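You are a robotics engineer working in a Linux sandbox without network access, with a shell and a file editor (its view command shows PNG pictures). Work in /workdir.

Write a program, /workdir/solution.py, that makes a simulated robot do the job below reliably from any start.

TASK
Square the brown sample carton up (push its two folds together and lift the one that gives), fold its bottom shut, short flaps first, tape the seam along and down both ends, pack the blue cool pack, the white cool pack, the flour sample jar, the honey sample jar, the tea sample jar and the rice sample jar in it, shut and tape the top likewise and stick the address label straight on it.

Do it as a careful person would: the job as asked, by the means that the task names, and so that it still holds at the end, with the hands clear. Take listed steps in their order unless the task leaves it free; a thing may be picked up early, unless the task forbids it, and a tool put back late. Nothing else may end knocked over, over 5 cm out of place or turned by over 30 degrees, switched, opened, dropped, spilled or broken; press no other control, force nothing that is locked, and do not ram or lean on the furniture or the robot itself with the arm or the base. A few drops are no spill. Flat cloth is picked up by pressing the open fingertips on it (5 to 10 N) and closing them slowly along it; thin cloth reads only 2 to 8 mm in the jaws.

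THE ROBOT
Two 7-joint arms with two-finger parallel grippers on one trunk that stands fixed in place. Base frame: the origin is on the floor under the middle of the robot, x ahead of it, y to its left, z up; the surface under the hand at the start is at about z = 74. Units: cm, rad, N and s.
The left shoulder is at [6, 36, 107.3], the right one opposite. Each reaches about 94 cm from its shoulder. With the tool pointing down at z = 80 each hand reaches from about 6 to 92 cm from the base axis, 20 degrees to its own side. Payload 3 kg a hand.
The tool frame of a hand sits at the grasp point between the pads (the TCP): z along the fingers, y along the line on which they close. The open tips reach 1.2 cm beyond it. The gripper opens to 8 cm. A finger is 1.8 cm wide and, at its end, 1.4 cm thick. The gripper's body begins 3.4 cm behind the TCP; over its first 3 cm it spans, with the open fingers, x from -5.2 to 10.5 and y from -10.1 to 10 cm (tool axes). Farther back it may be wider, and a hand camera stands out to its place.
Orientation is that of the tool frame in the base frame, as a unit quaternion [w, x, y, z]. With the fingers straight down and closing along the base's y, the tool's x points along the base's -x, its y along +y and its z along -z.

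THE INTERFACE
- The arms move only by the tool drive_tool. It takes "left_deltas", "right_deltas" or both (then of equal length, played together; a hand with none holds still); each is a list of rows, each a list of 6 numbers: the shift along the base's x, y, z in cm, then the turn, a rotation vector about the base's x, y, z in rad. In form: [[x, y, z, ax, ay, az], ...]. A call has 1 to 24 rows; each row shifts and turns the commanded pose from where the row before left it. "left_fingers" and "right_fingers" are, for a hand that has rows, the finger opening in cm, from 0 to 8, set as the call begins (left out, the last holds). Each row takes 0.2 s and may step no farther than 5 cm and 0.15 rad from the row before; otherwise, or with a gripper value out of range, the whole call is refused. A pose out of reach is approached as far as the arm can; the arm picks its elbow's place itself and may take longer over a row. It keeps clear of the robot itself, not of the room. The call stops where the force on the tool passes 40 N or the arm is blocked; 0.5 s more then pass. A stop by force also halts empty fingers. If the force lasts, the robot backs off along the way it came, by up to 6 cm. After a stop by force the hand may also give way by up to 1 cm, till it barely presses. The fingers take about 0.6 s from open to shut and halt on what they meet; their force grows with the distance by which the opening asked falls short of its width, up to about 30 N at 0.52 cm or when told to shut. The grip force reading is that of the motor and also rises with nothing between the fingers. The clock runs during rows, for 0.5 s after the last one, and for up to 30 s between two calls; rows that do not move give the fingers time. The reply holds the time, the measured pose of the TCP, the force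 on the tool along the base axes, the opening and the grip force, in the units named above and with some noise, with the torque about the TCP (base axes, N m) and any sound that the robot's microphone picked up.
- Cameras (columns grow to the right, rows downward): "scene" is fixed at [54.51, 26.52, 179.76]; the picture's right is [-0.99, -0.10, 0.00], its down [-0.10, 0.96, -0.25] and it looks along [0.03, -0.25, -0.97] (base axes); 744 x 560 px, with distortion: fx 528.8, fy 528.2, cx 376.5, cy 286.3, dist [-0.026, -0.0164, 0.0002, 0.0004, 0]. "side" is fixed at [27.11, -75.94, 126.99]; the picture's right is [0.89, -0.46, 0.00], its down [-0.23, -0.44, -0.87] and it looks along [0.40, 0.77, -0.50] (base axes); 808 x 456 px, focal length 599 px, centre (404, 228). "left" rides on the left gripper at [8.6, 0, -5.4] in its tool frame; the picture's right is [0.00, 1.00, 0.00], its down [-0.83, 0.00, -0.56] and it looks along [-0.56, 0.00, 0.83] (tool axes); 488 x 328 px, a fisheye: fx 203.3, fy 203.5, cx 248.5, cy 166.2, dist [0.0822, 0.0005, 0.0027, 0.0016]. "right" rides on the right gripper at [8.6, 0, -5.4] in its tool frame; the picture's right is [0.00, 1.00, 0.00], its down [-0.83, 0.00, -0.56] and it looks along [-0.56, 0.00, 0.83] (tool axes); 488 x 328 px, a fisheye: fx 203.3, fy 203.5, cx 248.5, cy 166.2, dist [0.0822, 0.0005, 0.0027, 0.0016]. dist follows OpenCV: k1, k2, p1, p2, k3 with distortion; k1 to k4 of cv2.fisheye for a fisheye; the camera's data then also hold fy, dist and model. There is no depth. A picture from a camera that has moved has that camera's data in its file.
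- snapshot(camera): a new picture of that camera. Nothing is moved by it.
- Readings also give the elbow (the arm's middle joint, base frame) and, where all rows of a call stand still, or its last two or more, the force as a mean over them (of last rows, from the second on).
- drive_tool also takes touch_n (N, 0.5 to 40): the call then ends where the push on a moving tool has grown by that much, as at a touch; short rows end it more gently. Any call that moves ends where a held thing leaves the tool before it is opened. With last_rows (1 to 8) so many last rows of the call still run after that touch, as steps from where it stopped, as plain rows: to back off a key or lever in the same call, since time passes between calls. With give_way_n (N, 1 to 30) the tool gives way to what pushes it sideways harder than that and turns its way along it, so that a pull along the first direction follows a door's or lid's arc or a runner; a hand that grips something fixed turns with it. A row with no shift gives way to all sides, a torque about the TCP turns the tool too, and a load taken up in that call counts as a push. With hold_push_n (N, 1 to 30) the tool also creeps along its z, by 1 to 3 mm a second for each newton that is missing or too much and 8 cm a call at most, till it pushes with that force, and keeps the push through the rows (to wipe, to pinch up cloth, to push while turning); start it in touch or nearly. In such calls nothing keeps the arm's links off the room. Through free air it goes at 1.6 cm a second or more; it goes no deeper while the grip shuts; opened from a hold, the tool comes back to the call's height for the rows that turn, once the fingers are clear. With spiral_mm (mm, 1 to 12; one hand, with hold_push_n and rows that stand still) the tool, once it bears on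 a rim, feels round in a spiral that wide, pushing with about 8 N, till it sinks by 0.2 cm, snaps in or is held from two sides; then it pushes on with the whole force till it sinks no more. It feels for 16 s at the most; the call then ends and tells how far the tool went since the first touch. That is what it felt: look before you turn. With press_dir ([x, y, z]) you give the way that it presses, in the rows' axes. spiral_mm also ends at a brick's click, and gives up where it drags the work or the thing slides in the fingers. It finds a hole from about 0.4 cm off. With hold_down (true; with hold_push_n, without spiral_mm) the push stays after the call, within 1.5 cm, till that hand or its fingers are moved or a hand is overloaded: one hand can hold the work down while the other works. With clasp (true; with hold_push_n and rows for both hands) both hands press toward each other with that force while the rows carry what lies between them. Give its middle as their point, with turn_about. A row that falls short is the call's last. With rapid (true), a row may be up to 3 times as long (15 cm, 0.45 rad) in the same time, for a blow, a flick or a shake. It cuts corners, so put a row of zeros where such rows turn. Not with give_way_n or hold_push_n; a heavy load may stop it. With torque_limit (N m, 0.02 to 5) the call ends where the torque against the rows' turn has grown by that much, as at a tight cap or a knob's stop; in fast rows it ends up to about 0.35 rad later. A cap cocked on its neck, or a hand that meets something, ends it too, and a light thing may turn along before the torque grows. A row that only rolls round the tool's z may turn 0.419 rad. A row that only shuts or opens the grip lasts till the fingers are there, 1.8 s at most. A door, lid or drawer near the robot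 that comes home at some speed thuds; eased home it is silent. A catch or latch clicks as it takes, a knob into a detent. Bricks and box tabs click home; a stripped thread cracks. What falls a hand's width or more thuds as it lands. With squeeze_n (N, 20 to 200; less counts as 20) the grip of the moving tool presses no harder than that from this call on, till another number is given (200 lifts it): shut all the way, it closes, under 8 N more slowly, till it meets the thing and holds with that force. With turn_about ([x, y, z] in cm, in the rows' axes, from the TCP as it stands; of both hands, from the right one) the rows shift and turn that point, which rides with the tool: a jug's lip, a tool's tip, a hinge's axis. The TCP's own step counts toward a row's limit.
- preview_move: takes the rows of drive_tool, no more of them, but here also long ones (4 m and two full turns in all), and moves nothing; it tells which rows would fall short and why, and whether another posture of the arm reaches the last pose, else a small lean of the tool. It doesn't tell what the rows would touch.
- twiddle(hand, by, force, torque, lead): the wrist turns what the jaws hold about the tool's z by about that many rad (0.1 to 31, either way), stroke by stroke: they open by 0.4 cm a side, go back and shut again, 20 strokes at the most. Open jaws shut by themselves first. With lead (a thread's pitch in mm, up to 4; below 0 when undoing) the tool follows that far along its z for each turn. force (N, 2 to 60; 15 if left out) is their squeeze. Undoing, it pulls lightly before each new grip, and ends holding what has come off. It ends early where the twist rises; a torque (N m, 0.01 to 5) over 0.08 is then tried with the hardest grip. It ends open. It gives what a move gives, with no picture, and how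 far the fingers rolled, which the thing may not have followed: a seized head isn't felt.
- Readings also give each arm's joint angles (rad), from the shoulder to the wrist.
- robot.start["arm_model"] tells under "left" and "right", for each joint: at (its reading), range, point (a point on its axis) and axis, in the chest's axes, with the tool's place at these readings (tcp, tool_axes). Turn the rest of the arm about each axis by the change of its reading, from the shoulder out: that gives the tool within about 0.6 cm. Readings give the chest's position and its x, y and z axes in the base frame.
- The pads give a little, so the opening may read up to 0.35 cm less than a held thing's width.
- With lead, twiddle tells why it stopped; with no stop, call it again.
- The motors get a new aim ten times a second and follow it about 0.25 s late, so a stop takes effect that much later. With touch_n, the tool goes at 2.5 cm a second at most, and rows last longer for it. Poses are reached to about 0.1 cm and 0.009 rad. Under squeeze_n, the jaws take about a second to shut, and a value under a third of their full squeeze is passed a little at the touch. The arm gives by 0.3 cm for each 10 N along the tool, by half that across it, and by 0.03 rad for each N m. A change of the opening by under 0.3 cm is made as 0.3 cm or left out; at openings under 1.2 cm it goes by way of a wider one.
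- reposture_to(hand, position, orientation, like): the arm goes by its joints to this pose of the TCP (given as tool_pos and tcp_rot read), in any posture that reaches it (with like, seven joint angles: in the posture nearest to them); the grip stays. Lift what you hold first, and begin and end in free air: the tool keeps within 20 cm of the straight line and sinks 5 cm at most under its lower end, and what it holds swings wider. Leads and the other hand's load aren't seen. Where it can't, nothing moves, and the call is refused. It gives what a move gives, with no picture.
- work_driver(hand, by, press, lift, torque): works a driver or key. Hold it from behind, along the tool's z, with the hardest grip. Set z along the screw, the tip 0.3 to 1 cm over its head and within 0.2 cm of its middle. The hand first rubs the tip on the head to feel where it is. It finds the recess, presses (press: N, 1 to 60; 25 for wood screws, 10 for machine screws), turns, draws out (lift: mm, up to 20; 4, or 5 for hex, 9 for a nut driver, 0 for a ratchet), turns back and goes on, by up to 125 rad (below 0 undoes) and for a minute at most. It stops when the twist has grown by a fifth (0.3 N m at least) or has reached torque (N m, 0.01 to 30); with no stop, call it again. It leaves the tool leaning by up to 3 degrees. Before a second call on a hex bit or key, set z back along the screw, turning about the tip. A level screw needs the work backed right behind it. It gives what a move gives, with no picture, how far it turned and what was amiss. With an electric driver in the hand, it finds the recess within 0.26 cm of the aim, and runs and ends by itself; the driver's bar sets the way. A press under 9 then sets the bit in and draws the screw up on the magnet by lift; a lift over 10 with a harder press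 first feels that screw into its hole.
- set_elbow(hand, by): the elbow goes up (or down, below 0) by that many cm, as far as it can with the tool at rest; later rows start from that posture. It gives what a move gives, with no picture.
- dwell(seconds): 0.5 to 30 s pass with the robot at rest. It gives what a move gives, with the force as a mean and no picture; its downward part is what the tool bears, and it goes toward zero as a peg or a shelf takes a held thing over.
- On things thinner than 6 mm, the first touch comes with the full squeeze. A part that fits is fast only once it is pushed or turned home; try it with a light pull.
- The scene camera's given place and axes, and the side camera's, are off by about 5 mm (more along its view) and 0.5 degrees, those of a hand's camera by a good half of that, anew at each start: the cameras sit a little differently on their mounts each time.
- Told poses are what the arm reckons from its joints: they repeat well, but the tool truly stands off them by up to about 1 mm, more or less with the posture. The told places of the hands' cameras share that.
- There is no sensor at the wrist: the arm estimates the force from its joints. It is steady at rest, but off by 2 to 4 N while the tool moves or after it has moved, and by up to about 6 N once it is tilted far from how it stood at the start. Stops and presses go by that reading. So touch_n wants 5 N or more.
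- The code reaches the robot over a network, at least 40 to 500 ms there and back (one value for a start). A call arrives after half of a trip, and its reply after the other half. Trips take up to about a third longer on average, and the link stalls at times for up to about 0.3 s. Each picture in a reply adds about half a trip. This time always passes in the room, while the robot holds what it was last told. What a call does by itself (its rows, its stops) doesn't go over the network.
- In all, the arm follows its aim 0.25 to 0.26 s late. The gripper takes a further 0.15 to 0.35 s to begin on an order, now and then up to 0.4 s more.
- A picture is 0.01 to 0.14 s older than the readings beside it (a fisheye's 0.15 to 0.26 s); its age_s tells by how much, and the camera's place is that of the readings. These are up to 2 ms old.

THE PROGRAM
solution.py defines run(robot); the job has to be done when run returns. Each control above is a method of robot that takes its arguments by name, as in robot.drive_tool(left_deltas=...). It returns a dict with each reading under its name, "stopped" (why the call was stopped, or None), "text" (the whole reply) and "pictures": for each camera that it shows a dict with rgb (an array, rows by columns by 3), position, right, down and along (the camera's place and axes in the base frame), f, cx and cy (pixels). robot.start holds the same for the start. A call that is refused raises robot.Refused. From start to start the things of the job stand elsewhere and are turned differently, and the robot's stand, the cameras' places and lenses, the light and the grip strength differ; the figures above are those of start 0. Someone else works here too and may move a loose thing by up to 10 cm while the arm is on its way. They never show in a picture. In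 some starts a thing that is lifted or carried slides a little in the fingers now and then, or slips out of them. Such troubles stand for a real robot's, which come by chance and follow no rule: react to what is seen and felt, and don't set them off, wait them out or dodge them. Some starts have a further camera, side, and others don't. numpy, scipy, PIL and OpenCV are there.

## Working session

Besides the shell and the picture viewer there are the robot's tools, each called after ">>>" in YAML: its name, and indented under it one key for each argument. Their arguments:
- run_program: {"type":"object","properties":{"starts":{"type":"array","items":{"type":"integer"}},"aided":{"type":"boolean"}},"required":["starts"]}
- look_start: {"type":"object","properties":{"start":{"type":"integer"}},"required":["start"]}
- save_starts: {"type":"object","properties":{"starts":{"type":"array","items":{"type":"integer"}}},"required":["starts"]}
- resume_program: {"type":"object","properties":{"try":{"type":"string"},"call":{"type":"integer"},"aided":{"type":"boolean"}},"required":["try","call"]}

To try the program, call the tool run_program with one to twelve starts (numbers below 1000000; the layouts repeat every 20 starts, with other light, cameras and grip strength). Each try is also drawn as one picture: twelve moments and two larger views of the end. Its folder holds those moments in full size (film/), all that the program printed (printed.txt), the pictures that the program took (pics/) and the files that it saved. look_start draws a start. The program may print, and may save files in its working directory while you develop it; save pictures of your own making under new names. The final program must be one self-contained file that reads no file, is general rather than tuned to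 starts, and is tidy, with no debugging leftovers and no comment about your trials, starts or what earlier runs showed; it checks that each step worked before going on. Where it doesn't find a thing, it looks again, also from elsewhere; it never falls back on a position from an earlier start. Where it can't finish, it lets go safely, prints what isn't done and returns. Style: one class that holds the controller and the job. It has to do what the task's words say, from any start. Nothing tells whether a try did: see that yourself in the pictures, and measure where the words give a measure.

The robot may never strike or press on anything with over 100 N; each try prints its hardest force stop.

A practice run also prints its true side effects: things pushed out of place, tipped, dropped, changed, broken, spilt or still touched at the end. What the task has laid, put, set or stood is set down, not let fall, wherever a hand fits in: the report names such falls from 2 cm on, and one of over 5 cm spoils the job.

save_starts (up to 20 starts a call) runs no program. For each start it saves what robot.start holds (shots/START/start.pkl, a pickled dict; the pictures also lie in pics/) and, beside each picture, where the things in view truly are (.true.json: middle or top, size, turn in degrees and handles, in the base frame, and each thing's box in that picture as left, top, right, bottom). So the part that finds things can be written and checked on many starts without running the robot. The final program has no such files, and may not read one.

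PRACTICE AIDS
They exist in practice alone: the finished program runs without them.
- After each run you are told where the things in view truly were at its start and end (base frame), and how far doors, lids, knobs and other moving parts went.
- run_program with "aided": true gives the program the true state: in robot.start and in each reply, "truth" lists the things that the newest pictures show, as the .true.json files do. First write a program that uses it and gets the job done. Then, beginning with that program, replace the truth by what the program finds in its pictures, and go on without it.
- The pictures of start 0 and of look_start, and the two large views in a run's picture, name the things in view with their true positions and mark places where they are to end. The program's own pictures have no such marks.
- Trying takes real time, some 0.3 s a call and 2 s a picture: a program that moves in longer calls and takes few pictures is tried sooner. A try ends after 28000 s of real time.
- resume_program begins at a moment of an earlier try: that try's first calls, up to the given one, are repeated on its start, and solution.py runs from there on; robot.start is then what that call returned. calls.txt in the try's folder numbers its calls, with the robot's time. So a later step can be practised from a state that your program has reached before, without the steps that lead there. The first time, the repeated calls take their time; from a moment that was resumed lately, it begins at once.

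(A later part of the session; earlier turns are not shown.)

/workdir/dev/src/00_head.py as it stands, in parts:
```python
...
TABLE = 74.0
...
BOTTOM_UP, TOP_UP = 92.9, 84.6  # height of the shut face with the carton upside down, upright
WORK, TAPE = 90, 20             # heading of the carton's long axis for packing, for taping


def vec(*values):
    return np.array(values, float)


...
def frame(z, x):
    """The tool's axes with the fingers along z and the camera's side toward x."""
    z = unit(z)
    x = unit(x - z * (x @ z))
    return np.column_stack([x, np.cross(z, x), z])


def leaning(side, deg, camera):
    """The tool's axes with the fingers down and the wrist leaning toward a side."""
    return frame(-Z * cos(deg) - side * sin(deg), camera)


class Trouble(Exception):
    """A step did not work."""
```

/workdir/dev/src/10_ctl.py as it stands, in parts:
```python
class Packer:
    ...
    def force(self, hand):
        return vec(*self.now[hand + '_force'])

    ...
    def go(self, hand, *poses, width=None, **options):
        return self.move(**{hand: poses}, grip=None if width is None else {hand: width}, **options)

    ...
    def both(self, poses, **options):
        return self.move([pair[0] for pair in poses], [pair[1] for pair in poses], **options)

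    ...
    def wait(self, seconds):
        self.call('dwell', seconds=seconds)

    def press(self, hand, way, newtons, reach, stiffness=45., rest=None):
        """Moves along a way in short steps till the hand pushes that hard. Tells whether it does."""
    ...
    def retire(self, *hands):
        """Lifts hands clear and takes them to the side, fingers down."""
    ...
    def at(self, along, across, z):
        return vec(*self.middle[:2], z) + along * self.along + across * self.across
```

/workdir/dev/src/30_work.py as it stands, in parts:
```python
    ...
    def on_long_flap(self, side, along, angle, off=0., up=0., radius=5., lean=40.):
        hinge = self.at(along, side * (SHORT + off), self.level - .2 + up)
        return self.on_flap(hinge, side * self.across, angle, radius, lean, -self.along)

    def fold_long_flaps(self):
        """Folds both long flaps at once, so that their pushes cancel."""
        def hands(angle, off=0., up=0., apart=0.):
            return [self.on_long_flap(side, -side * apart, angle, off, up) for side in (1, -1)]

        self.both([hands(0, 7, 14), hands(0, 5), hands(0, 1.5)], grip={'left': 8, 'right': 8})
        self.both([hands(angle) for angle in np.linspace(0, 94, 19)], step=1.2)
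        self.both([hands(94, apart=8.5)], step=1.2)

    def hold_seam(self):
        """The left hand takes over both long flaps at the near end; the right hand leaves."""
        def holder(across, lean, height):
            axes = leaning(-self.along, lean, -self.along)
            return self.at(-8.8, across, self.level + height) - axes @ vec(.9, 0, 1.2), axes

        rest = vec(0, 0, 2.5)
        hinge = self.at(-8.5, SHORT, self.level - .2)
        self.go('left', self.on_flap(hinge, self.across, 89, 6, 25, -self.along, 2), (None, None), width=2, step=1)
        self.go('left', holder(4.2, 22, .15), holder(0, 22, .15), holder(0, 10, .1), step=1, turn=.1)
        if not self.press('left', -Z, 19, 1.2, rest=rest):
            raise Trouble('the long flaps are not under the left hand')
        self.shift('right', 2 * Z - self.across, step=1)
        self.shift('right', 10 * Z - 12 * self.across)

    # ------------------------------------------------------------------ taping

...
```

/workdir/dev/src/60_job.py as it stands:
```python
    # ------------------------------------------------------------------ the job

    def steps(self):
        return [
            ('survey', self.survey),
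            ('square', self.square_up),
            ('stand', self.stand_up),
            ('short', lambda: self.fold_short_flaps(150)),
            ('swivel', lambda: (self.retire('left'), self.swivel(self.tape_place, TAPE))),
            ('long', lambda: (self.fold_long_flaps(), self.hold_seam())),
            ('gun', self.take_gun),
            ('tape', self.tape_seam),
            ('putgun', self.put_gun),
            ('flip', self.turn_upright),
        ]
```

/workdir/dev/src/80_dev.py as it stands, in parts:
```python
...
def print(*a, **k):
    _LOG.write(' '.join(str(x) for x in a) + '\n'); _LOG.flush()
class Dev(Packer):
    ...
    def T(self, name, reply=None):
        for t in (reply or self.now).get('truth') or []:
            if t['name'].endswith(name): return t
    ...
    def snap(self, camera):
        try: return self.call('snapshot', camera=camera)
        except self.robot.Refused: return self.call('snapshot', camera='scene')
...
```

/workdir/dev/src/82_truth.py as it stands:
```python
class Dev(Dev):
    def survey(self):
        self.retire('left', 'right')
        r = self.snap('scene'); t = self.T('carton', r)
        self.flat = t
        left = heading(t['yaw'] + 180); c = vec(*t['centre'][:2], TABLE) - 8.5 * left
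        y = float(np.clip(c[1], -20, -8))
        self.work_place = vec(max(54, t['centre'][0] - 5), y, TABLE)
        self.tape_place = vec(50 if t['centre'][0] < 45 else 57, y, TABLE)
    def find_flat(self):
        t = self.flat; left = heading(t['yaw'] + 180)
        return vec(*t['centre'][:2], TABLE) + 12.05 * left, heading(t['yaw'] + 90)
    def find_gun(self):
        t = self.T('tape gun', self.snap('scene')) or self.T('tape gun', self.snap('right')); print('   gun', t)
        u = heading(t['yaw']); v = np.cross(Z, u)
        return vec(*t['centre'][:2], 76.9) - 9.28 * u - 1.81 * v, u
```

>>> resume_program:
  try: "029_start9"
  call: 65
  aided: true

```text
start 9: the program ran to its end; ended at 155 s after 19 calls; force stops 0; side effects: out carton front bottom is still touched; picture: runs/030_start9/film.png
truly, at the start (base frame, cm): brown sample carton middle [59.0, -8.5, 74.2], turned -90.0 degrees; blue cool pack middle [45.9, 35.7, 75.2], turned -120.0 degrees; brown sample carton inside top [54.5, -8.5, 82.8], turned -90.0 degrees; white cool pack middle [57.3, 36.7, 75.2], turned -44.0 degrees; flour sample jar middle [48.5, 10.0, 76.0], turned -102.0 degrees; honey sample jar middle [44.9, 18.2, 76.0], turned 13.0 degrees; tea sample jar middle [57.0, 10.0, 76.0], turned -75.0 degrees; rice sample jar middle [44.9, 26.5, 76.0], turned 106.0 degrees; address label middle [72.0, 16.5, 81.5], turned -90.0 degrees; brown sample carton left bottom flap middle [50.0, -5.0, 74.9], turned to 0.0 degrees (shut 90.0, open 0.0); brown sample carton front bottom flap middle [49.6, -8.5, 74.2], turned to 0.0 degrees (shut 90.0, open 0.0); brown sample carton left wall middle [59.0, -5.0, 74.9], turned to 2.0 degrees (shut 90.0, open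 0.0); brown sample carton back bottom flap middle [49.6, -25.5, 75.2], turned to 0.0 degrees (shut 90.0, open 0.0); brown sample carton left top flap middle [68.0, -5.0, 74.9], turned to 0.0 degrees (shut 90.0, open 0.0); brown sample carton back wall middle [59.0, -25.5, 75.2], turned to 178.0 degrees (shut 90.0, open 0.0); brown sample carton front top flap middle [68.4, -8.5, 74.2], turned to 0.0 degrees (shut 90.0, open 0.0)
truly, at the end (base frame, cm): brown sample carton middle [53.0, -13.7, 87.6], turned -125.0 degrees; blue cool pack middle [45.9, 35.7, 75.2], turned -120.0 degrees; brown sample carton inside top [60.1, -18.6, 92.1], turned -125.0 degrees; white cool pack middle [57.3, 36.7, 75.2], turned -44.0 degrees; flour sample jar middle [48.5, 10.0, 76.0], turned -102.0 degrees; honey sample jar middle [44.9, 18.2, 76.0], turned 13.0 degrees; tea sample jar middle [56.9, 11.1, 76.0], turned -67.0 degrees; rice sample jar middle [44.9, 26.5, 76.0], turned 106.0 degrees; address label middle [72.0, 16.5, 81.5], turned -90.0 degrees; brown sample carton front bottom flap middle [56.5, -16.2, 92.7], turned to 90.2 degrees (shut 90.0, open 0.0); brown sample carton right bottom flap middle [55.6, -25.5, 92.3], turned to 89.9 degrees (shut 90.0, open 0.0); brown sample carton right wall middle [53.0, -28.9, 87.6], turned to 87.7 degrees (shut 90.0, open 0.0); brown sample carton back bottom flap middle [64.0, -22.2, 95.3], turned to 53.2 degrees (shut 90.0, open 0.0); brown sample carton left bottom flap middle [64.3, -12.4, 92.3], turned to 89.9 degrees (shut 90.0, open 0.0); brown sample carton front top flap middle [52.8, -13.6, 78.3], turned to -3.0 degrees (shut 90.0, open 0.0); brown sample carton right top flap middle [53.0, -28.9, 78.6], turned to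 -0.0 degrees (shut 90.0, open 0.0)
truly, parts that move: brown sample carton left bottom flap turns from 90 (shut) to 0 (open) degrees: 0 at the start, 0 to 145.2 on the way, 89.9 at the end; brown sample carton front bottom flap turns from 90 (shut) to 0 (open) degrees: 0 at the start, 0 to 90.2 on the way, 90.2 at the end; brown sample carton left wall turns from 90 (shut) to 0 (open) degrees: 2 at the start, 2 to 135 on the way, 87.7 at the end; brown sample carton back bottom flap turns from 90 (shut) to 0 (open) degrees: 0 at the start, -0.1 to 90.3 on the way, 53.2 at the end; brown sample carton left top flap turns from 90 (shut) to 0 (open) degrees: 0 at the start, 0 to 0 on the way, -0 at the end; brown sample carton back wall turns from 90 (shut) to 0 (open) degrees: 178 at the start, 45 to 178 on the way, 92.3 at the end; brown sample carton front top flap turns from 90 (shut) to 0 (open) degrees: 0 at the start, -3 to 0.9 on the way, -3 at the end; brown sample carton right bottom flap turns from 90 (shut) to 0 (open) degrees: -0 at the start, -0 to 147.7 on the way, 89.9 at the end
```

```bash
cd /workdir/dev; ./lg 230 1 90
```

```text
/workdir/runs/030_start9/
== long at call 65 qL [-0.2 -0.5  0.1  2.5  0.1  1.2 -0.1] qR [ 0.4  0.  -0.2  2.  -0.   1.1 -0.2]
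[66] 132s long L[51.9,-2.8,95.6] F[0,-1,2] w8.0 R[62.4,-31.4,95.5] F[1,-1,0] w8.0 C[54.3,-8.8,87.6]y-160t90 lb=88 rb=90
[67] 137s long L[54.5,-9.4,91.4] F[0,3,10] w8.0 R[60.1,-24.7,91.2] F[1,-6,8] w8.0 C[54.5,-8.8,87.6]y-160t90 fb=89 kb=90 lb=90 rb=90
[68] 139s long L[46.7,-12.5,91.6] F[4,0,12] w8.0 R[67.8,-21.7,91.2] F[-4,-4,9] w8.0 C[53.3,-9.9,87.6]y-142t90 fb=79 kb=90 lb=90 lw=92 rb=90
[69] 141s long L[47.5,-15.5,94.0] F[-3,4,8] w2.1 C[53.0,-10.7,87.6]y-139t90 fb=76 kb=90 lb=90 lw=91 rb=90
[70] 144s long L[49.4,-20.0,94.7] F[-7,1,8] w1.9 C[52.8,-13.6,87.6]y-125t90 fb=79 kb=90 kt=2 lb=90 rb=90
[71] 145s long L[49.4,-20.0,94.6] F[-6,1,11] w2.0 C[52.8,-13.6,87.6]y-125t90 fb=81 kb=90 lb=90 rb=90
[72] 146s long L[49.4,-20.0,94.5] F[-6,1,13] w2.0 C[52.8,-13.6,87.6]y-125t90 fb=84 kb=90 lb=90 rb=90
[73] 147s long L[49.4,-20.0,94.4] F[-6,2,15] w1.9 C[52.8,-13.6,87.6]y-125t90 fb=86 kb=90 lb=90 rb=90
[74] 148s long L[49.4,-20.0,94.4] F[-7,3,17] w1.9 C[52.8,-13.6,87.6]y-125t90 fb=89 kb=90 kt=2 lb=90 rb=90
[75] 149s long L[49.4,-20.1,94.3] F[-7,3,18] w1.9 C[52.8,-13.6,87.6]y-125t90 fb=90 kb=90 kt=2 lb=90 rb=90
[76] 150s long L[49.4,-20.1,94.3] F[-7,3,18] w1.9 C[52.8,-13.6,87.6]y-125t90 fb=90 kb=90 kt=2 lb=90 rb=90
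[77] 151s long L[49.5,-20.1,94.3] F[-7,4,20] w1.9 C[52.9,-13.6,87.6]y-125t90 fb=90 kb=90 kt=2 lb=90 rb=90
[78] 152s long L[49.5,-20.1,94.3] F[-7,3,21] w1.9 C[52.9,-13.6,87.6]y-125t90 fb=90 kb=90 kt=2 lb=90 rb=90
[79] 153s long R[68.2,-22.5,92.9] F[2,0,1] w8.0 C[53.0,-13.7,87.6]y-125t90 fb=90 kb=66 lb=90 lw=88 rb=90
[80] 154s long R[72.3,-33.8,102.8] F[1,-1,-1] w8.0 C[53.0,-13.7,87.6]y-125t90 fb=90 ft=-3 kb=53 lb=90 rb=90
   box believed [ 57. -17.] 20.0 true [60.1, -18.6, 92.1] 55.0
== gun at call 81 qL [ 1.2  0.6 -0.3  1.6  0.   0.9  1.3] qR [ 0.   0.6 -0.3  1.3  0.7  1.6 -0.7]
   gun None
Traceback (most recent call last):
  File "solution.py", line 516, in run
    step()
    ~~~~^^
  File "solution.py", line 367, in take_gun
    handle, nose = self.find_gun()
                   ~~~~~~~~~~~~~^^
  File "solution.py", line 539, in find_gun
    u = heading(t['yaw']); v = np.cross(Z, u)
                ~^^^^^^^
TypeError: 'NoneType' object is not subscriptable
```

```bash
cd /workdir/dev; python3 - <<'E'
p='src/30_work.py'; s=open(p).read()
i=s.index("    def fold_long_flaps"); j=s.index("    # ------------------------------------------------------------------ taping")
s=s[:i]+'''    def fold_long_flaps(self):
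        """Folds both long flaps at once, so that their pushes cancel. They spring back part of the way."""
        def hands(angle, off=0., up=0.):
            return [self.on_long_flap(side, 0, angle, off, up) for side in (1, -1)]

        self.both([hands(0, 7, 14), hands(0, 5), hands(0, 1.5)], grip={'left': 8, 'right': 8})
        self.both([hands(angle) for angle in np.linspace(0, 94, 19)], step=1.2)
        self.wait(3)
        self.both([hands(70), hands(50), hands(45, 2, 2), hands(45, 8, 10)], step=2)

    def hold_seam(self):
        """The left hand presses both long flaps down at the near end, a finger on each."""
        axes = leaning(-self.along, 9, -self.along)

        def holder(height):
            return self.at(-8.8, 0, self.level + height) - axes @ vec(.9, 0, 1.2), axes

        self.go('left', holder(12), holder(7), (None, None), width=6)
        rest = self.force('left')
        self.go('left', holder(.1), (None, None), step=.8)
        if not self.press('left', -Z, 19, 1.2, rest=rest):
            raise Trouble('the long flaps are not under the left hand')

'''+s[j:]
open(p,'w').write(s)
p='src/60_job.py'; s=open(p).read()
s=s.replace("(self.fold_long_flaps(), self.hold_seam())","(self.fold_long_flaps(), self.retire('right'), self.hold_seam())")
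open(p,'w').write(s)
p='src/82_truth.py'; s=open(p).read()
s=s.replace("t = self.T('tape gun', self.snap('scene')) or self.T('tape gun', self.snap('right')); print","self.go('right', (vec(52, -48, 110), frame(-Z, -X))); t = self.T('tape gun', self.snap('right')) or self.T('tape gun', self.snap('side')); print")
open(p,'w').write(s)
E
./b from=029_start9:long until=tape check=long,tape
```

```text
resume 029_start9 call 65
```

>>> resume_program:
  try: "029_start9"
  call: 65
  aided: true

```text
start 9: the program ran to its end; ended at 158 s after 19 calls; force stops 0; side effects: out carton back bottom is still touched; out carton front bottom is still touched; picture: runs/031_start9/film.png
truly, at the start (base frame, cm): brown sample carton middle [59.0, -8.5, 74.2], turned -90.0 degrees; blue cool pack middle [45.9, 35.7, 75.2], turned -120.0 degrees; brown sample carton inside top [54.5, -8.5, 82.8], turned -90.0 degrees; white cool pack middle [57.3, 36.7, 75.2], turned -44.0 degrees; flour sample jar middle [48.5, 10.0, 76.0], turned -102.0 degrees; honey sample jar middle [44.9, 18.2, 76.0], turned 13.0 degrees; tea sample jar middle [57.0, 10.0, 76.0], turned -75.0 degrees; rice sample jar middle [44.9, 26.5, 76.0], turned 106.0 degrees; address label middle [72.0, 16.5, 81.5], turned -90.0 degrees; brown sample carton left bottom flap middle [50.0, -5.0, 74.9], turned to 0.0 degrees (shut 90.0, open 0.0); brown sample carton front bottom flap middle [49.6, -8.5, 74.2], turned to 0.0 degrees (shut 90.0, open 0.0); brown sample carton left wall middle [59.0, -5.0, 74.9], turned to 2.0 degrees (shut 90.0, open 0.0); brown sample carton back bottom flap middle [49.6, -25.5, 75.2], turned to 0.0 degrees (shut 90.0, open 0.0); brown sample carton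 left top flap middle [68.0, -5.0, 74.9], turned to 0.0 degrees (shut 90.0, open 0.0); brown sample carton back wall middle [59.0, -25.5, 75.2], turned to 178.0 degrees (shut 90.0, open 0.0); brown sample carton front top flap middle [68.4, -8.5, 74.2], turned to 0.0 degrees (shut 90.0, open 0.0)
truly, at the end (base frame, cm): brown sample carton middle [54.5, -9.0, 87.6], turned -160.0 degrees; blue cool pack middle [45.9, 35.7, 75.2], turned -120.0 degrees; brown sample carton inside top [57.5, -17.1, 92.1], turned -160.0 degrees; white cool pack middle [57.3, 36.7, 75.2], turned -44.0 degrees; flour sample jar middle [48.5, 10.0, 76.0], turned -102.0 degrees; honey sample jar middle [44.9, 18.2, 76.0], turned 13.0 degrees; tea sample jar middle [56.9, 11.1, 76.0], turned -67.0 degrees; rice sample jar middle [44.9, 26.5, 76.0], turned 106.0 degrees; address label middle [72.0, 16.5, 81.5], turned -90.0 degrees; brown sample carton right bottom flap middle [50.0, -20.0, 92.3], turned to 90.0 degrees (shut 90.0, open 0.0); brown sample carton right wall middle [45.9, -21.5, 87.6], turned to 88.5 degrees (shut 90.0, open 0.0); brown sample carton back bottom flap middle [58.6, -21.4, 92.7], turned to 90.3 degrees (shut 90.0, open 0.0); brown sample carton front bottom flap middle [56.0, -13.1, 92.7], turned to 90.3 degrees (shut 90.0, open 0.0); brown sample carton back wall middle [60.1, -25.4, 87.6], turned to 91.5 degrees (shut 90.0, open 0.0); brown sample carton right top flap middle [45.9, -21.4, 78.6], turned to -0.0 degrees (shut 90.0, open 0.0); brown sample carton left bottom flap middle [64.6, -14.4, 92.3], turned to 90.0 degrees (shut 90.0, open 0.0)
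truly, parts that move: brown sample carton left bottom flap turns from 90 (shut) to 0 (open) degrees: 0 at the start, 0 to 90 on the way, 90 at the end; brown sample carton front bottom flap turns from 90 (shut) to 0 (open) degrees: 0 at the start, 0 to 90.3 on the way, 90.3 at the end; brown sample carton left wall turns from 90 (shut) to 0 (open) degrees: 2 at the start, 2 to 89.4 on the way, 88.5 at the end; brown sample carton back bottom flap turns from 90 (shut) to 0 (open) degrees: 0 at the start, -0.1 to 90.3 on the way, 90.3 at the end; brown sample carton left top flap turns from 90 (shut) to 0 (open) degrees: 0 at the start, 0 to 0 on the way, 0 at the end; brown sample carton back wall turns from 90 (shut) to 0 (open) degrees: 178 at the start, 90.6 to 178 on the way, 91.5 at the end; brown sample carton front top flap turns from 90 (shut) to 0 (open) degrees: 0 at the start, 0 to 0.9 on the way, 0.6 at the end; brown sample carton right bottom flap turns from 90 (shut) to 0 (open) degrees: 89.7 at the start, 89.7 to 90 on the way, 90 at the end
```

```bash
cd /workdir/dev; ./lg 230 1 90
```

```text
/workdir/runs/031_start9/
== long at call 65 qL [-0.2 -0.5  0.1  2.5  0.1  1.2 -0.1] qR [ 0.4  0.  -0.2  2.  -0.   1.1 -0.2]
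[66] 132s long L[51.9,-2.8,95.6] F[0,-1,2] w8.0 R[62.4,-31.4,95.5] F[1,-1,0] w8.0 C[54.3,-8.8,87.6]y-160t90 lb=88 rb=90
[67] 137s long L[54.6,-9.4,91.4] F[0,3,10] w8.0 R[60.1,-24.7,91.2] F[2,-6,7] w8.0 C[54.5,-9.0,87.6]y-160t90 fb=89 kb=90 lb=90 rb=90
[68] 140s long L[54.6,-9.4,91.4] F[0,2,10] w8.0 R[60.1,-24.7,91.2] F[2,-6,7] w8.0 C[54.5,-9.0,87.6]y-160t90 fb=89 kb=90 lb=90 rb=90
[69] 143s long L[51.1,-0.4,104.3] F[0,-2,2] w8.0 R[63.2,-33.6,104.1] F[1,-1,-1] w8.0 C[54.5,-8.9,87.6]y-160t90 fb=50 kb=51 lb=88 lw=88 rb=90
[70] 145s long R[45.2,-38.0,109.9] F[1,-1,-1] w8.0 C[54.5,-8.9,87.6]y-160t90 fb=50 kb=51 lb=88 lw=88 rb=90
[71] 148s long L[49.5,-19.8,101.2] F[-1,1,2] w6.0 C[54.5,-8.9,87.6]y-160t90 fb=50 kb=51 lb=88 rb=90
[72] 150s long L[49.5,-19.9,94.8] F[1,0,11] w5.9 C[54.5,-9.0,87.6]y-160t90 fb=85 kb=85 lb=90 rb=90
[73] 151s long L[49.5,-19.9,94.6] F[1,1,12] w5.9 C[54.5,-9.0,87.6]y-160t90 fb=87 kb=87 lb=90 rb=90
[74] 152s long L[49.6,-19.9,94.5] F[-2,1,12] w5.9 C[54.5,-9.0,87.6]y-160t90 fb=89 kb=88 lb=90 rb=90
[75] 153s long L[49.6,-19.9,94.3] F[-2,1,14] w5.9 C[54.5,-9.0,87.6]y-160t90 fb=90 kb=90 lb=90 rb=90
[76] 154s long L[49.6,-20.0,94.3] F[-2,2,18] w5.9 C[54.5,-9.0,87.6]y-160t90 fb=90 kb=90 lb=90 rb=90
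[77] 155s long L[49.6,-20.0,94.3] F[-2,1,18] w5.9 C[54.5,-9.0,87.6]y-160t90 fb=90 kb=90 lb=90 rb=90
[78] 156s long L[49.6,-20.0,94.3] F[-2,2,19] w5.9 C[54.5,-9.0,87.6]y-160t90 fb=90 kb=90 lb=90 rb=90
[79] 157s long L[49.6,-20.0,94.3] F[-2,1,21] w5.9 C[54.5,-9.0,87.6]y-160t90 fb=90 kb=90 lb=90 rb=90
   box believed [ 57. -17.] 20.0 true [57.5, -17.2, 92.1] 20.0
== gun at call 80 qL [ 0.7  0.6  0.3  1.5 -0.4  1.   1.5] qR [ 0.1 -0.5 -0.2  2.5 -0.1  1.1  0. ]
[81] 158s gun R[52.2,-48.0,109.9] F[1,-2,-1] w8.0 C[54.5,-9.0,87.6]y-160t90 fb=90 kb=90 lb=90 rb=90
   gun None
Traceback (most recent call last):
  File "solution.py", line 515, in run
    step()
    ~~~~^^
  File "solution.py", line 366, in take_gun
    handle, nose = self.find_gun()
                   ~~~~~~~~~~~~~^^
  File "solution.py", line 538, in find_gun
    u = heading(t['yaw']); v = np.cross(Z, u)
                ~^^^^^^^
TypeError: 'NoneType' object is not subscriptable
```

```bash
cd /workdir/dev; python3 - <<'E'
import cv2,numpy as np,pickle
ims=[cv2.imread(f'/workdir/shots/{i}/pics/000_{h}.png') for i in (0,3,5,10,14,19) for h in ('left','right')]
cv2.imwrite('/workdir/v/a.png',np.vstack([np.hstack(ims[k:k+4]) for k in range(0,12,4)]))
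d=pickle.load(open('/workdir/runs/031_start9/082_gun_right.pkl','rb')); cv2.imwrite('/workdir/v/b.png',cv2.resize(d['pic']['rgb'][...,::-1],None,fx=2,fy=2,interpolation=cv2.INTER_CUBIC)); print({k:v for k,v in d['pic'].items() if k!='rgb'})
E
```

```text
{'position': array([ 43.48, -48.02, 115.26]), 'right': array([ 0.0019,  1.    , -0.0018]), 'down': array([ 8.282e-01, -7.000e-04,  5.604e-01]), 'along': array([ 0.5604, -0.0025, -0.8282]), 'f': 203.3, 'cx': 248.5, 'cy': 166.2, 'fy': 203.5, 'dist': array([0.0822, 0.0005, 0.0027, 0.0016]), 'model': 'fisheye', 'age_s': 0.214}
```

View /workdir/v/a.png

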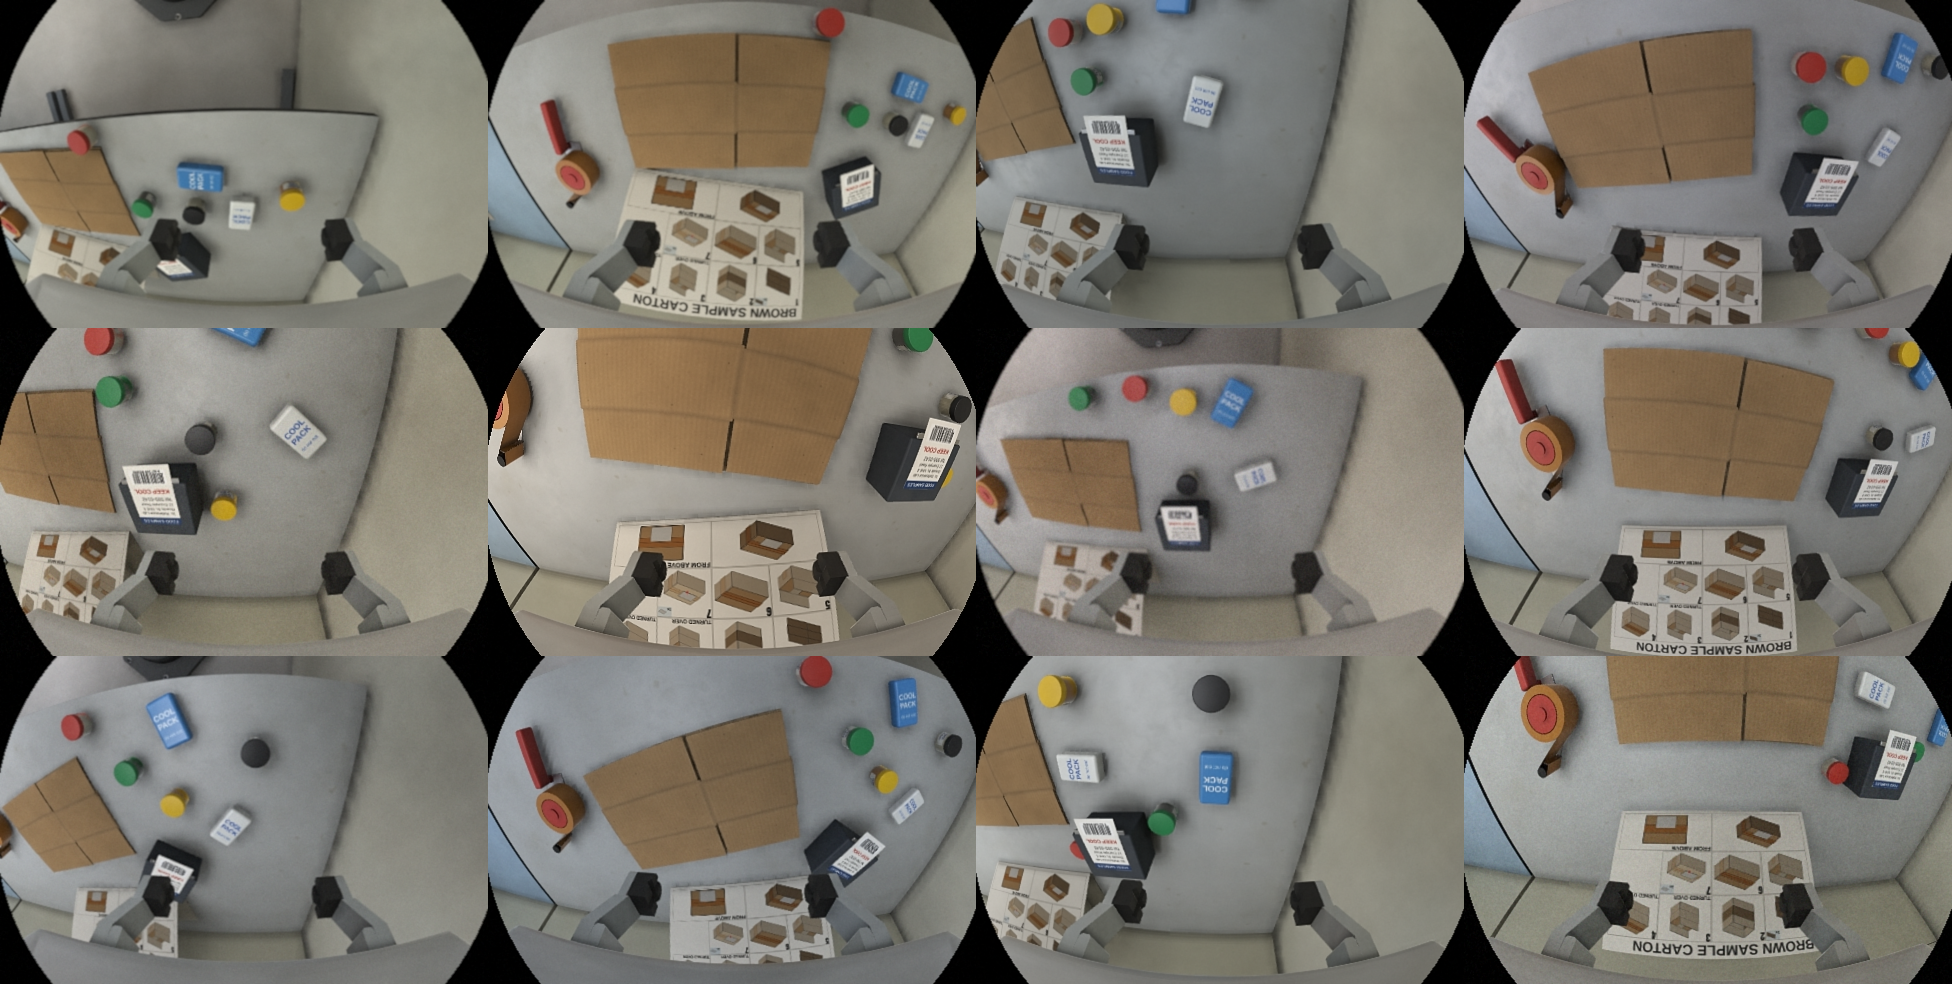

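View /workdir/v/b.png

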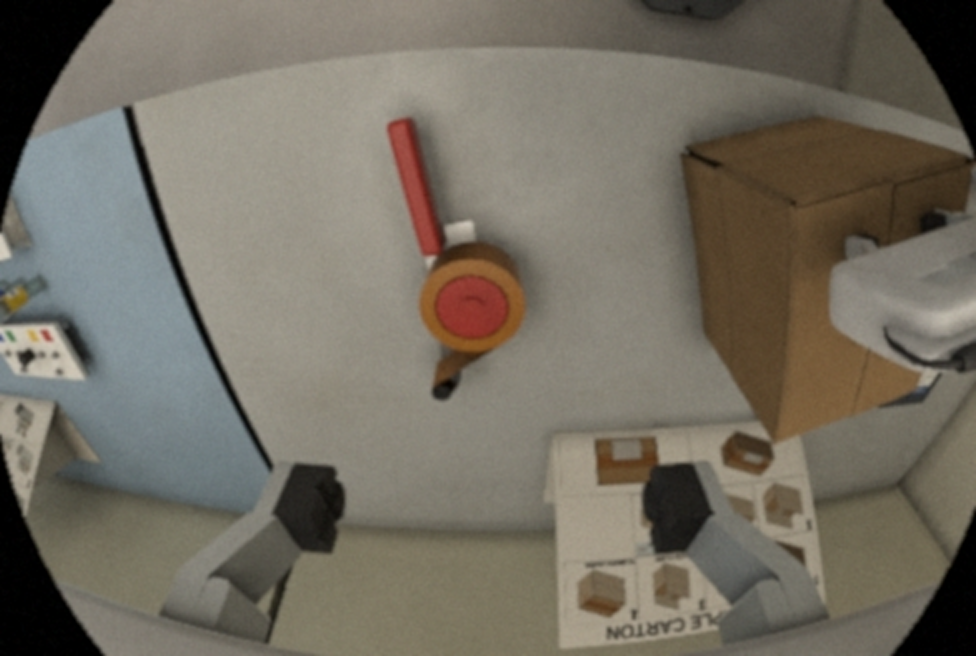

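```bash
cd /workdir/dev; cat > src/15_cam.py <<'E'
    # ------------------------------------------------------------------ seeing

    @staticmethod
    def pixels(picture, points):
        """Where points of the base frame lie in a picture; nan behind the camera."""
        offset = points - np.asarray(picture['position'])
        x, y, z = (offset @ np.asarray(picture[axis]) for axis in ('right', 'down', 'along'))
        k = picture.get('dist', np.zeros(5))
        if picture.get('model') == 'fisheye':
            radius = np.hypot(x, y) + 1e-9
            angle = np.arctan2(radius, z)
            gain = angle * np.polyval([*k[3::-1], 1], angle ** 2) / radius
            u, v = x * gain, y * gain
        else:
            z = np.where(z > 1, z, np.nan)
            x, y = x / z, y / z
            square = np.where(x * x + y * y < 1.2, x * x + y * y, np.nan)
            gain = np.polyval([k[4], k[1], k[0], 1], square)
            u = x * gain + 2 * k[2] * x * y + k[3] * (square + 2 * x * x)
            v = y * gain + 2 * k[3] * x * y + k[2] * (square + 2 * y * y)
        return picture['f'] * u + picture['cx'], picture.get('fy', picture['f']) * v + picture['cy']

    def chart(self, picture):
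        """The picture as it falls on the table top, with colours relative to the top's own.

        The chart's rows run along x and its columns along y.
        """
        x, y = np.meshgrid(*(np.arange(low, high, CELL) for low, high in CHART), indexing='ij')
        u, v = (np.nan_to_num(p, nan=-9).astype(np.float32)
                for p in self.pixels(picture, np.dstack([x, y, np.full_like(x, TABLE)])))
        rows, columns = picture['rgb'].shape[:2]
        seen = (u > 1) & (u < columns - 2) & (v > 1) & (v < rows - 2)
        if picture.get('model') == 'fisheye':
            seen &= (v < .66 * rows) & (np.hypot(u - columns / 2, v - rows / 2) < .47 * columns)
        rgb = cv2.GaussianBlur(cv2.remap(picture['rgb'], u, v, cv2.INTER_CUBIC).astype(np.float32), (0, 0), .8) + 2
        light = rgb.mean(axis=2)
        tint = rgb / light[..., None]
        grey = seen & (np.abs(tint - 1).max(axis=2) < .16) & (light > 50) & (x > 42) & (y > -75) & (y < 48)
        if grey.sum() < 500:
            raise Trouble('the table is not in view')
        own = np.median(tint[grey], axis=0)
        grey = seen & (np.abs(tint - own).max(axis=2) < .05) & (light > .7 * np.median(light[grey]))
        coarse = np.where(grey, light, np.nan)[::10, ::10]
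        nearest = ndimage.distance_transform_edt(np.isnan(coarse), return_distances=False, return_indices=True)
        ground = ndimage.gaussian_filter(ndimage.median_filter(coarse[tuple(nearest)], 11), 1.5)
        rgb /= own * cv2.resize(ground, light.shape[::-1])[..., None]
        return {'eye': np.asarray(picture['position']), 'rgb': rgb, 'seen': seen}

    @staticmethod
    def cells(chart, points):
        """Where points of the base frame lie in a chart, as rows and columns."""
        eye = chart['eye']
        fallen = eye + (points - eye) * ((eye[2] - TABLE) / (eye[2] - points[..., 2]))[..., None]
        return (fallen[..., :2] - np.array(CHART)[:, 0]) / CELL

    @staticmethod
    def place(chart, cell, z):
        """The point at that height which lies at a row and column of a chart."""
        eye = chart['eye']
        fallen = vec(*(np.asarray(cell) * CELL + np.array(CHART)[:, 0]), TABLE)
        return eye + (fallen - eye) * (eye[2] - z) / (eye[2] - TABLE)

E
python3 - <<'E'
p='/workdir/dev/src/00_head.py'; s=open(p).read()
s=s.replace("for taping\n","for taping\nCHART, CELL = ((14, 112), (-84, 66)), .2  # the stretch of the table top that is charted, and how finely\n")
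open(p,'w').write(s)
E
cat > vis.py <<'E'
import glob,pickle,json,numpy as np,cv2,time
exec(''.join(open(f).read() for f in sorted(glob.glob('/workdir/dev/src/*.py')) if int(f.split('/')[-1][:2])<80))
np.set_printoptions(precision=2,suppress=True,linewidth=200)
P=Packer.__new__(Packer)
def shot(i):
    st=pickle.load(open(f'/workdir/shots/{i}/start.pkl','rb')); T={}
    for f in glob.glob(f'/workdir/shots/{i}/pics/*.true.json'):
        for t in json.load(open(f))['things']: T[t['name']]=t
    return st['pictures'],T
def show(ims,cols,name='a'):
    ims=[np.clip(i,0,255).astype(np.uint8) for i in ims]; ims=[np.dstack([i]*3) if i.ndim==2 else i for i in ims]
    while len(ims)%cols: ims.append(0*ims[0])
    cv2.imwrite(f'/workdir/v/{name}.png',np.vstack([np.hstack(ims[k:k+cols]) for k in range(0,len(ims),cols)])[...,::-1])
E
cat > /tmp/s.py <<'E'
exec(open('/workdir/dev/vis.py').read())
S={}; ims=[]
for i in range(20):
    pics,T=shot(i)
    for cam in ('left','right','scene'):
        t0=time.time(); c=P.chart(pics[cam])
        if i in (0,5,10,19) and cam!='left': ims.append((c['rgb']*c['seen'][...,None]*150)[::-1,::-1][::2,::2])
        for n,t in T.items():
            if 'jar' in n or 'pack' in n or n.endswith('carton') or 'label' in n:
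                p=vec(*t['centre'][:2],t['foot_top_z'][1]); r,k=P.cells(c,p).astype(int)
                if 0<r<490 and 0<k<750 and c['seen'][r-12:r+12,k-12:k+12].all() and cam!='scene':
                    v=c['rgb'][r-8:r+8,k-8:k+8].reshape(-1,3); S.setdefault(n,[]).append(np.percentile(v,75 if 'white' in n or 'label' in n else 25 if 'blue' in n else 50,axis=0))
print(time.time()-t0)
for n,v in S.items():
    v=np.array(v); l=v.mean(1); t=v/l[:,None]
    print(n,len(v),'light',np.percentile(l,[0,10,50,90,100]),'tint',np.median(t,0),'p5',np.percentile(t,5,0),'p95',np.percentile(t,95,0))
show(ims,4)
E
python3 /tmp/s.py
```

```text
0.08022522926330566
brown sample carton 35 light [0.68 0.71 0.76 0.85 0.89] tint [1.26 1.01 0.73] p5 [1.25 1.01 0.73] p95 [1.26 1.02 0.74]
blue cool pack 26 light [0.83 0.87 0.96 1.12 1.19] tint [0.7  0.98 1.32] p5 [0.59 0.97 1.2 ] p95 [0.82 0.99 1.42]
flour sample jar 30 light [0.62 0.63 0.67 0.77 0.79] tint [1.7  0.68 0.62] p5 [1.53 0.64 0.55] p95 [1.82 0.74 0.73]
honey sample jar 31 light [0.41 0.9  0.95 1.03 1.1 ] tint [1.47 1.2  0.33] p5 [1.35 1.13 0.28] p95 [1.49 1.23 0.52]
white cool pack 32 light [1.28 1.29 1.34 1.39 1.42] tint [0.96 0.99 1.05] p5 [0.94 0.98 1.02] p95 [0.98 1.   1.07]
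tea sample jar 30 light [0.57 0.58 0.62 0.7  0.74] tint [0.64 1.44 0.93] p5 [0.59 1.32 0.91] p95 [0.74 1.49 0.95]
rice sample jar 26 light [0.27 0.29 0.33 0.48 0.56] tint [1.   0.99 1.01] p5 [0.99 0.98 0.99] p95 [1.02 1.   1.03]
address label 24 light [1.11 1.26 1.41 1.52 1.53] tint [1.03 0.99 0.98] p5 [1.01 0.98 0.97] p95 [1.04 1.   0.99]
label feeder 9 light [1.16 1.33 1.47 1.49 1.53] tint [1.01 1.   0.99] p5 [0.99 0.99 0.98] p95 [1.02 1.01 1.01]
```

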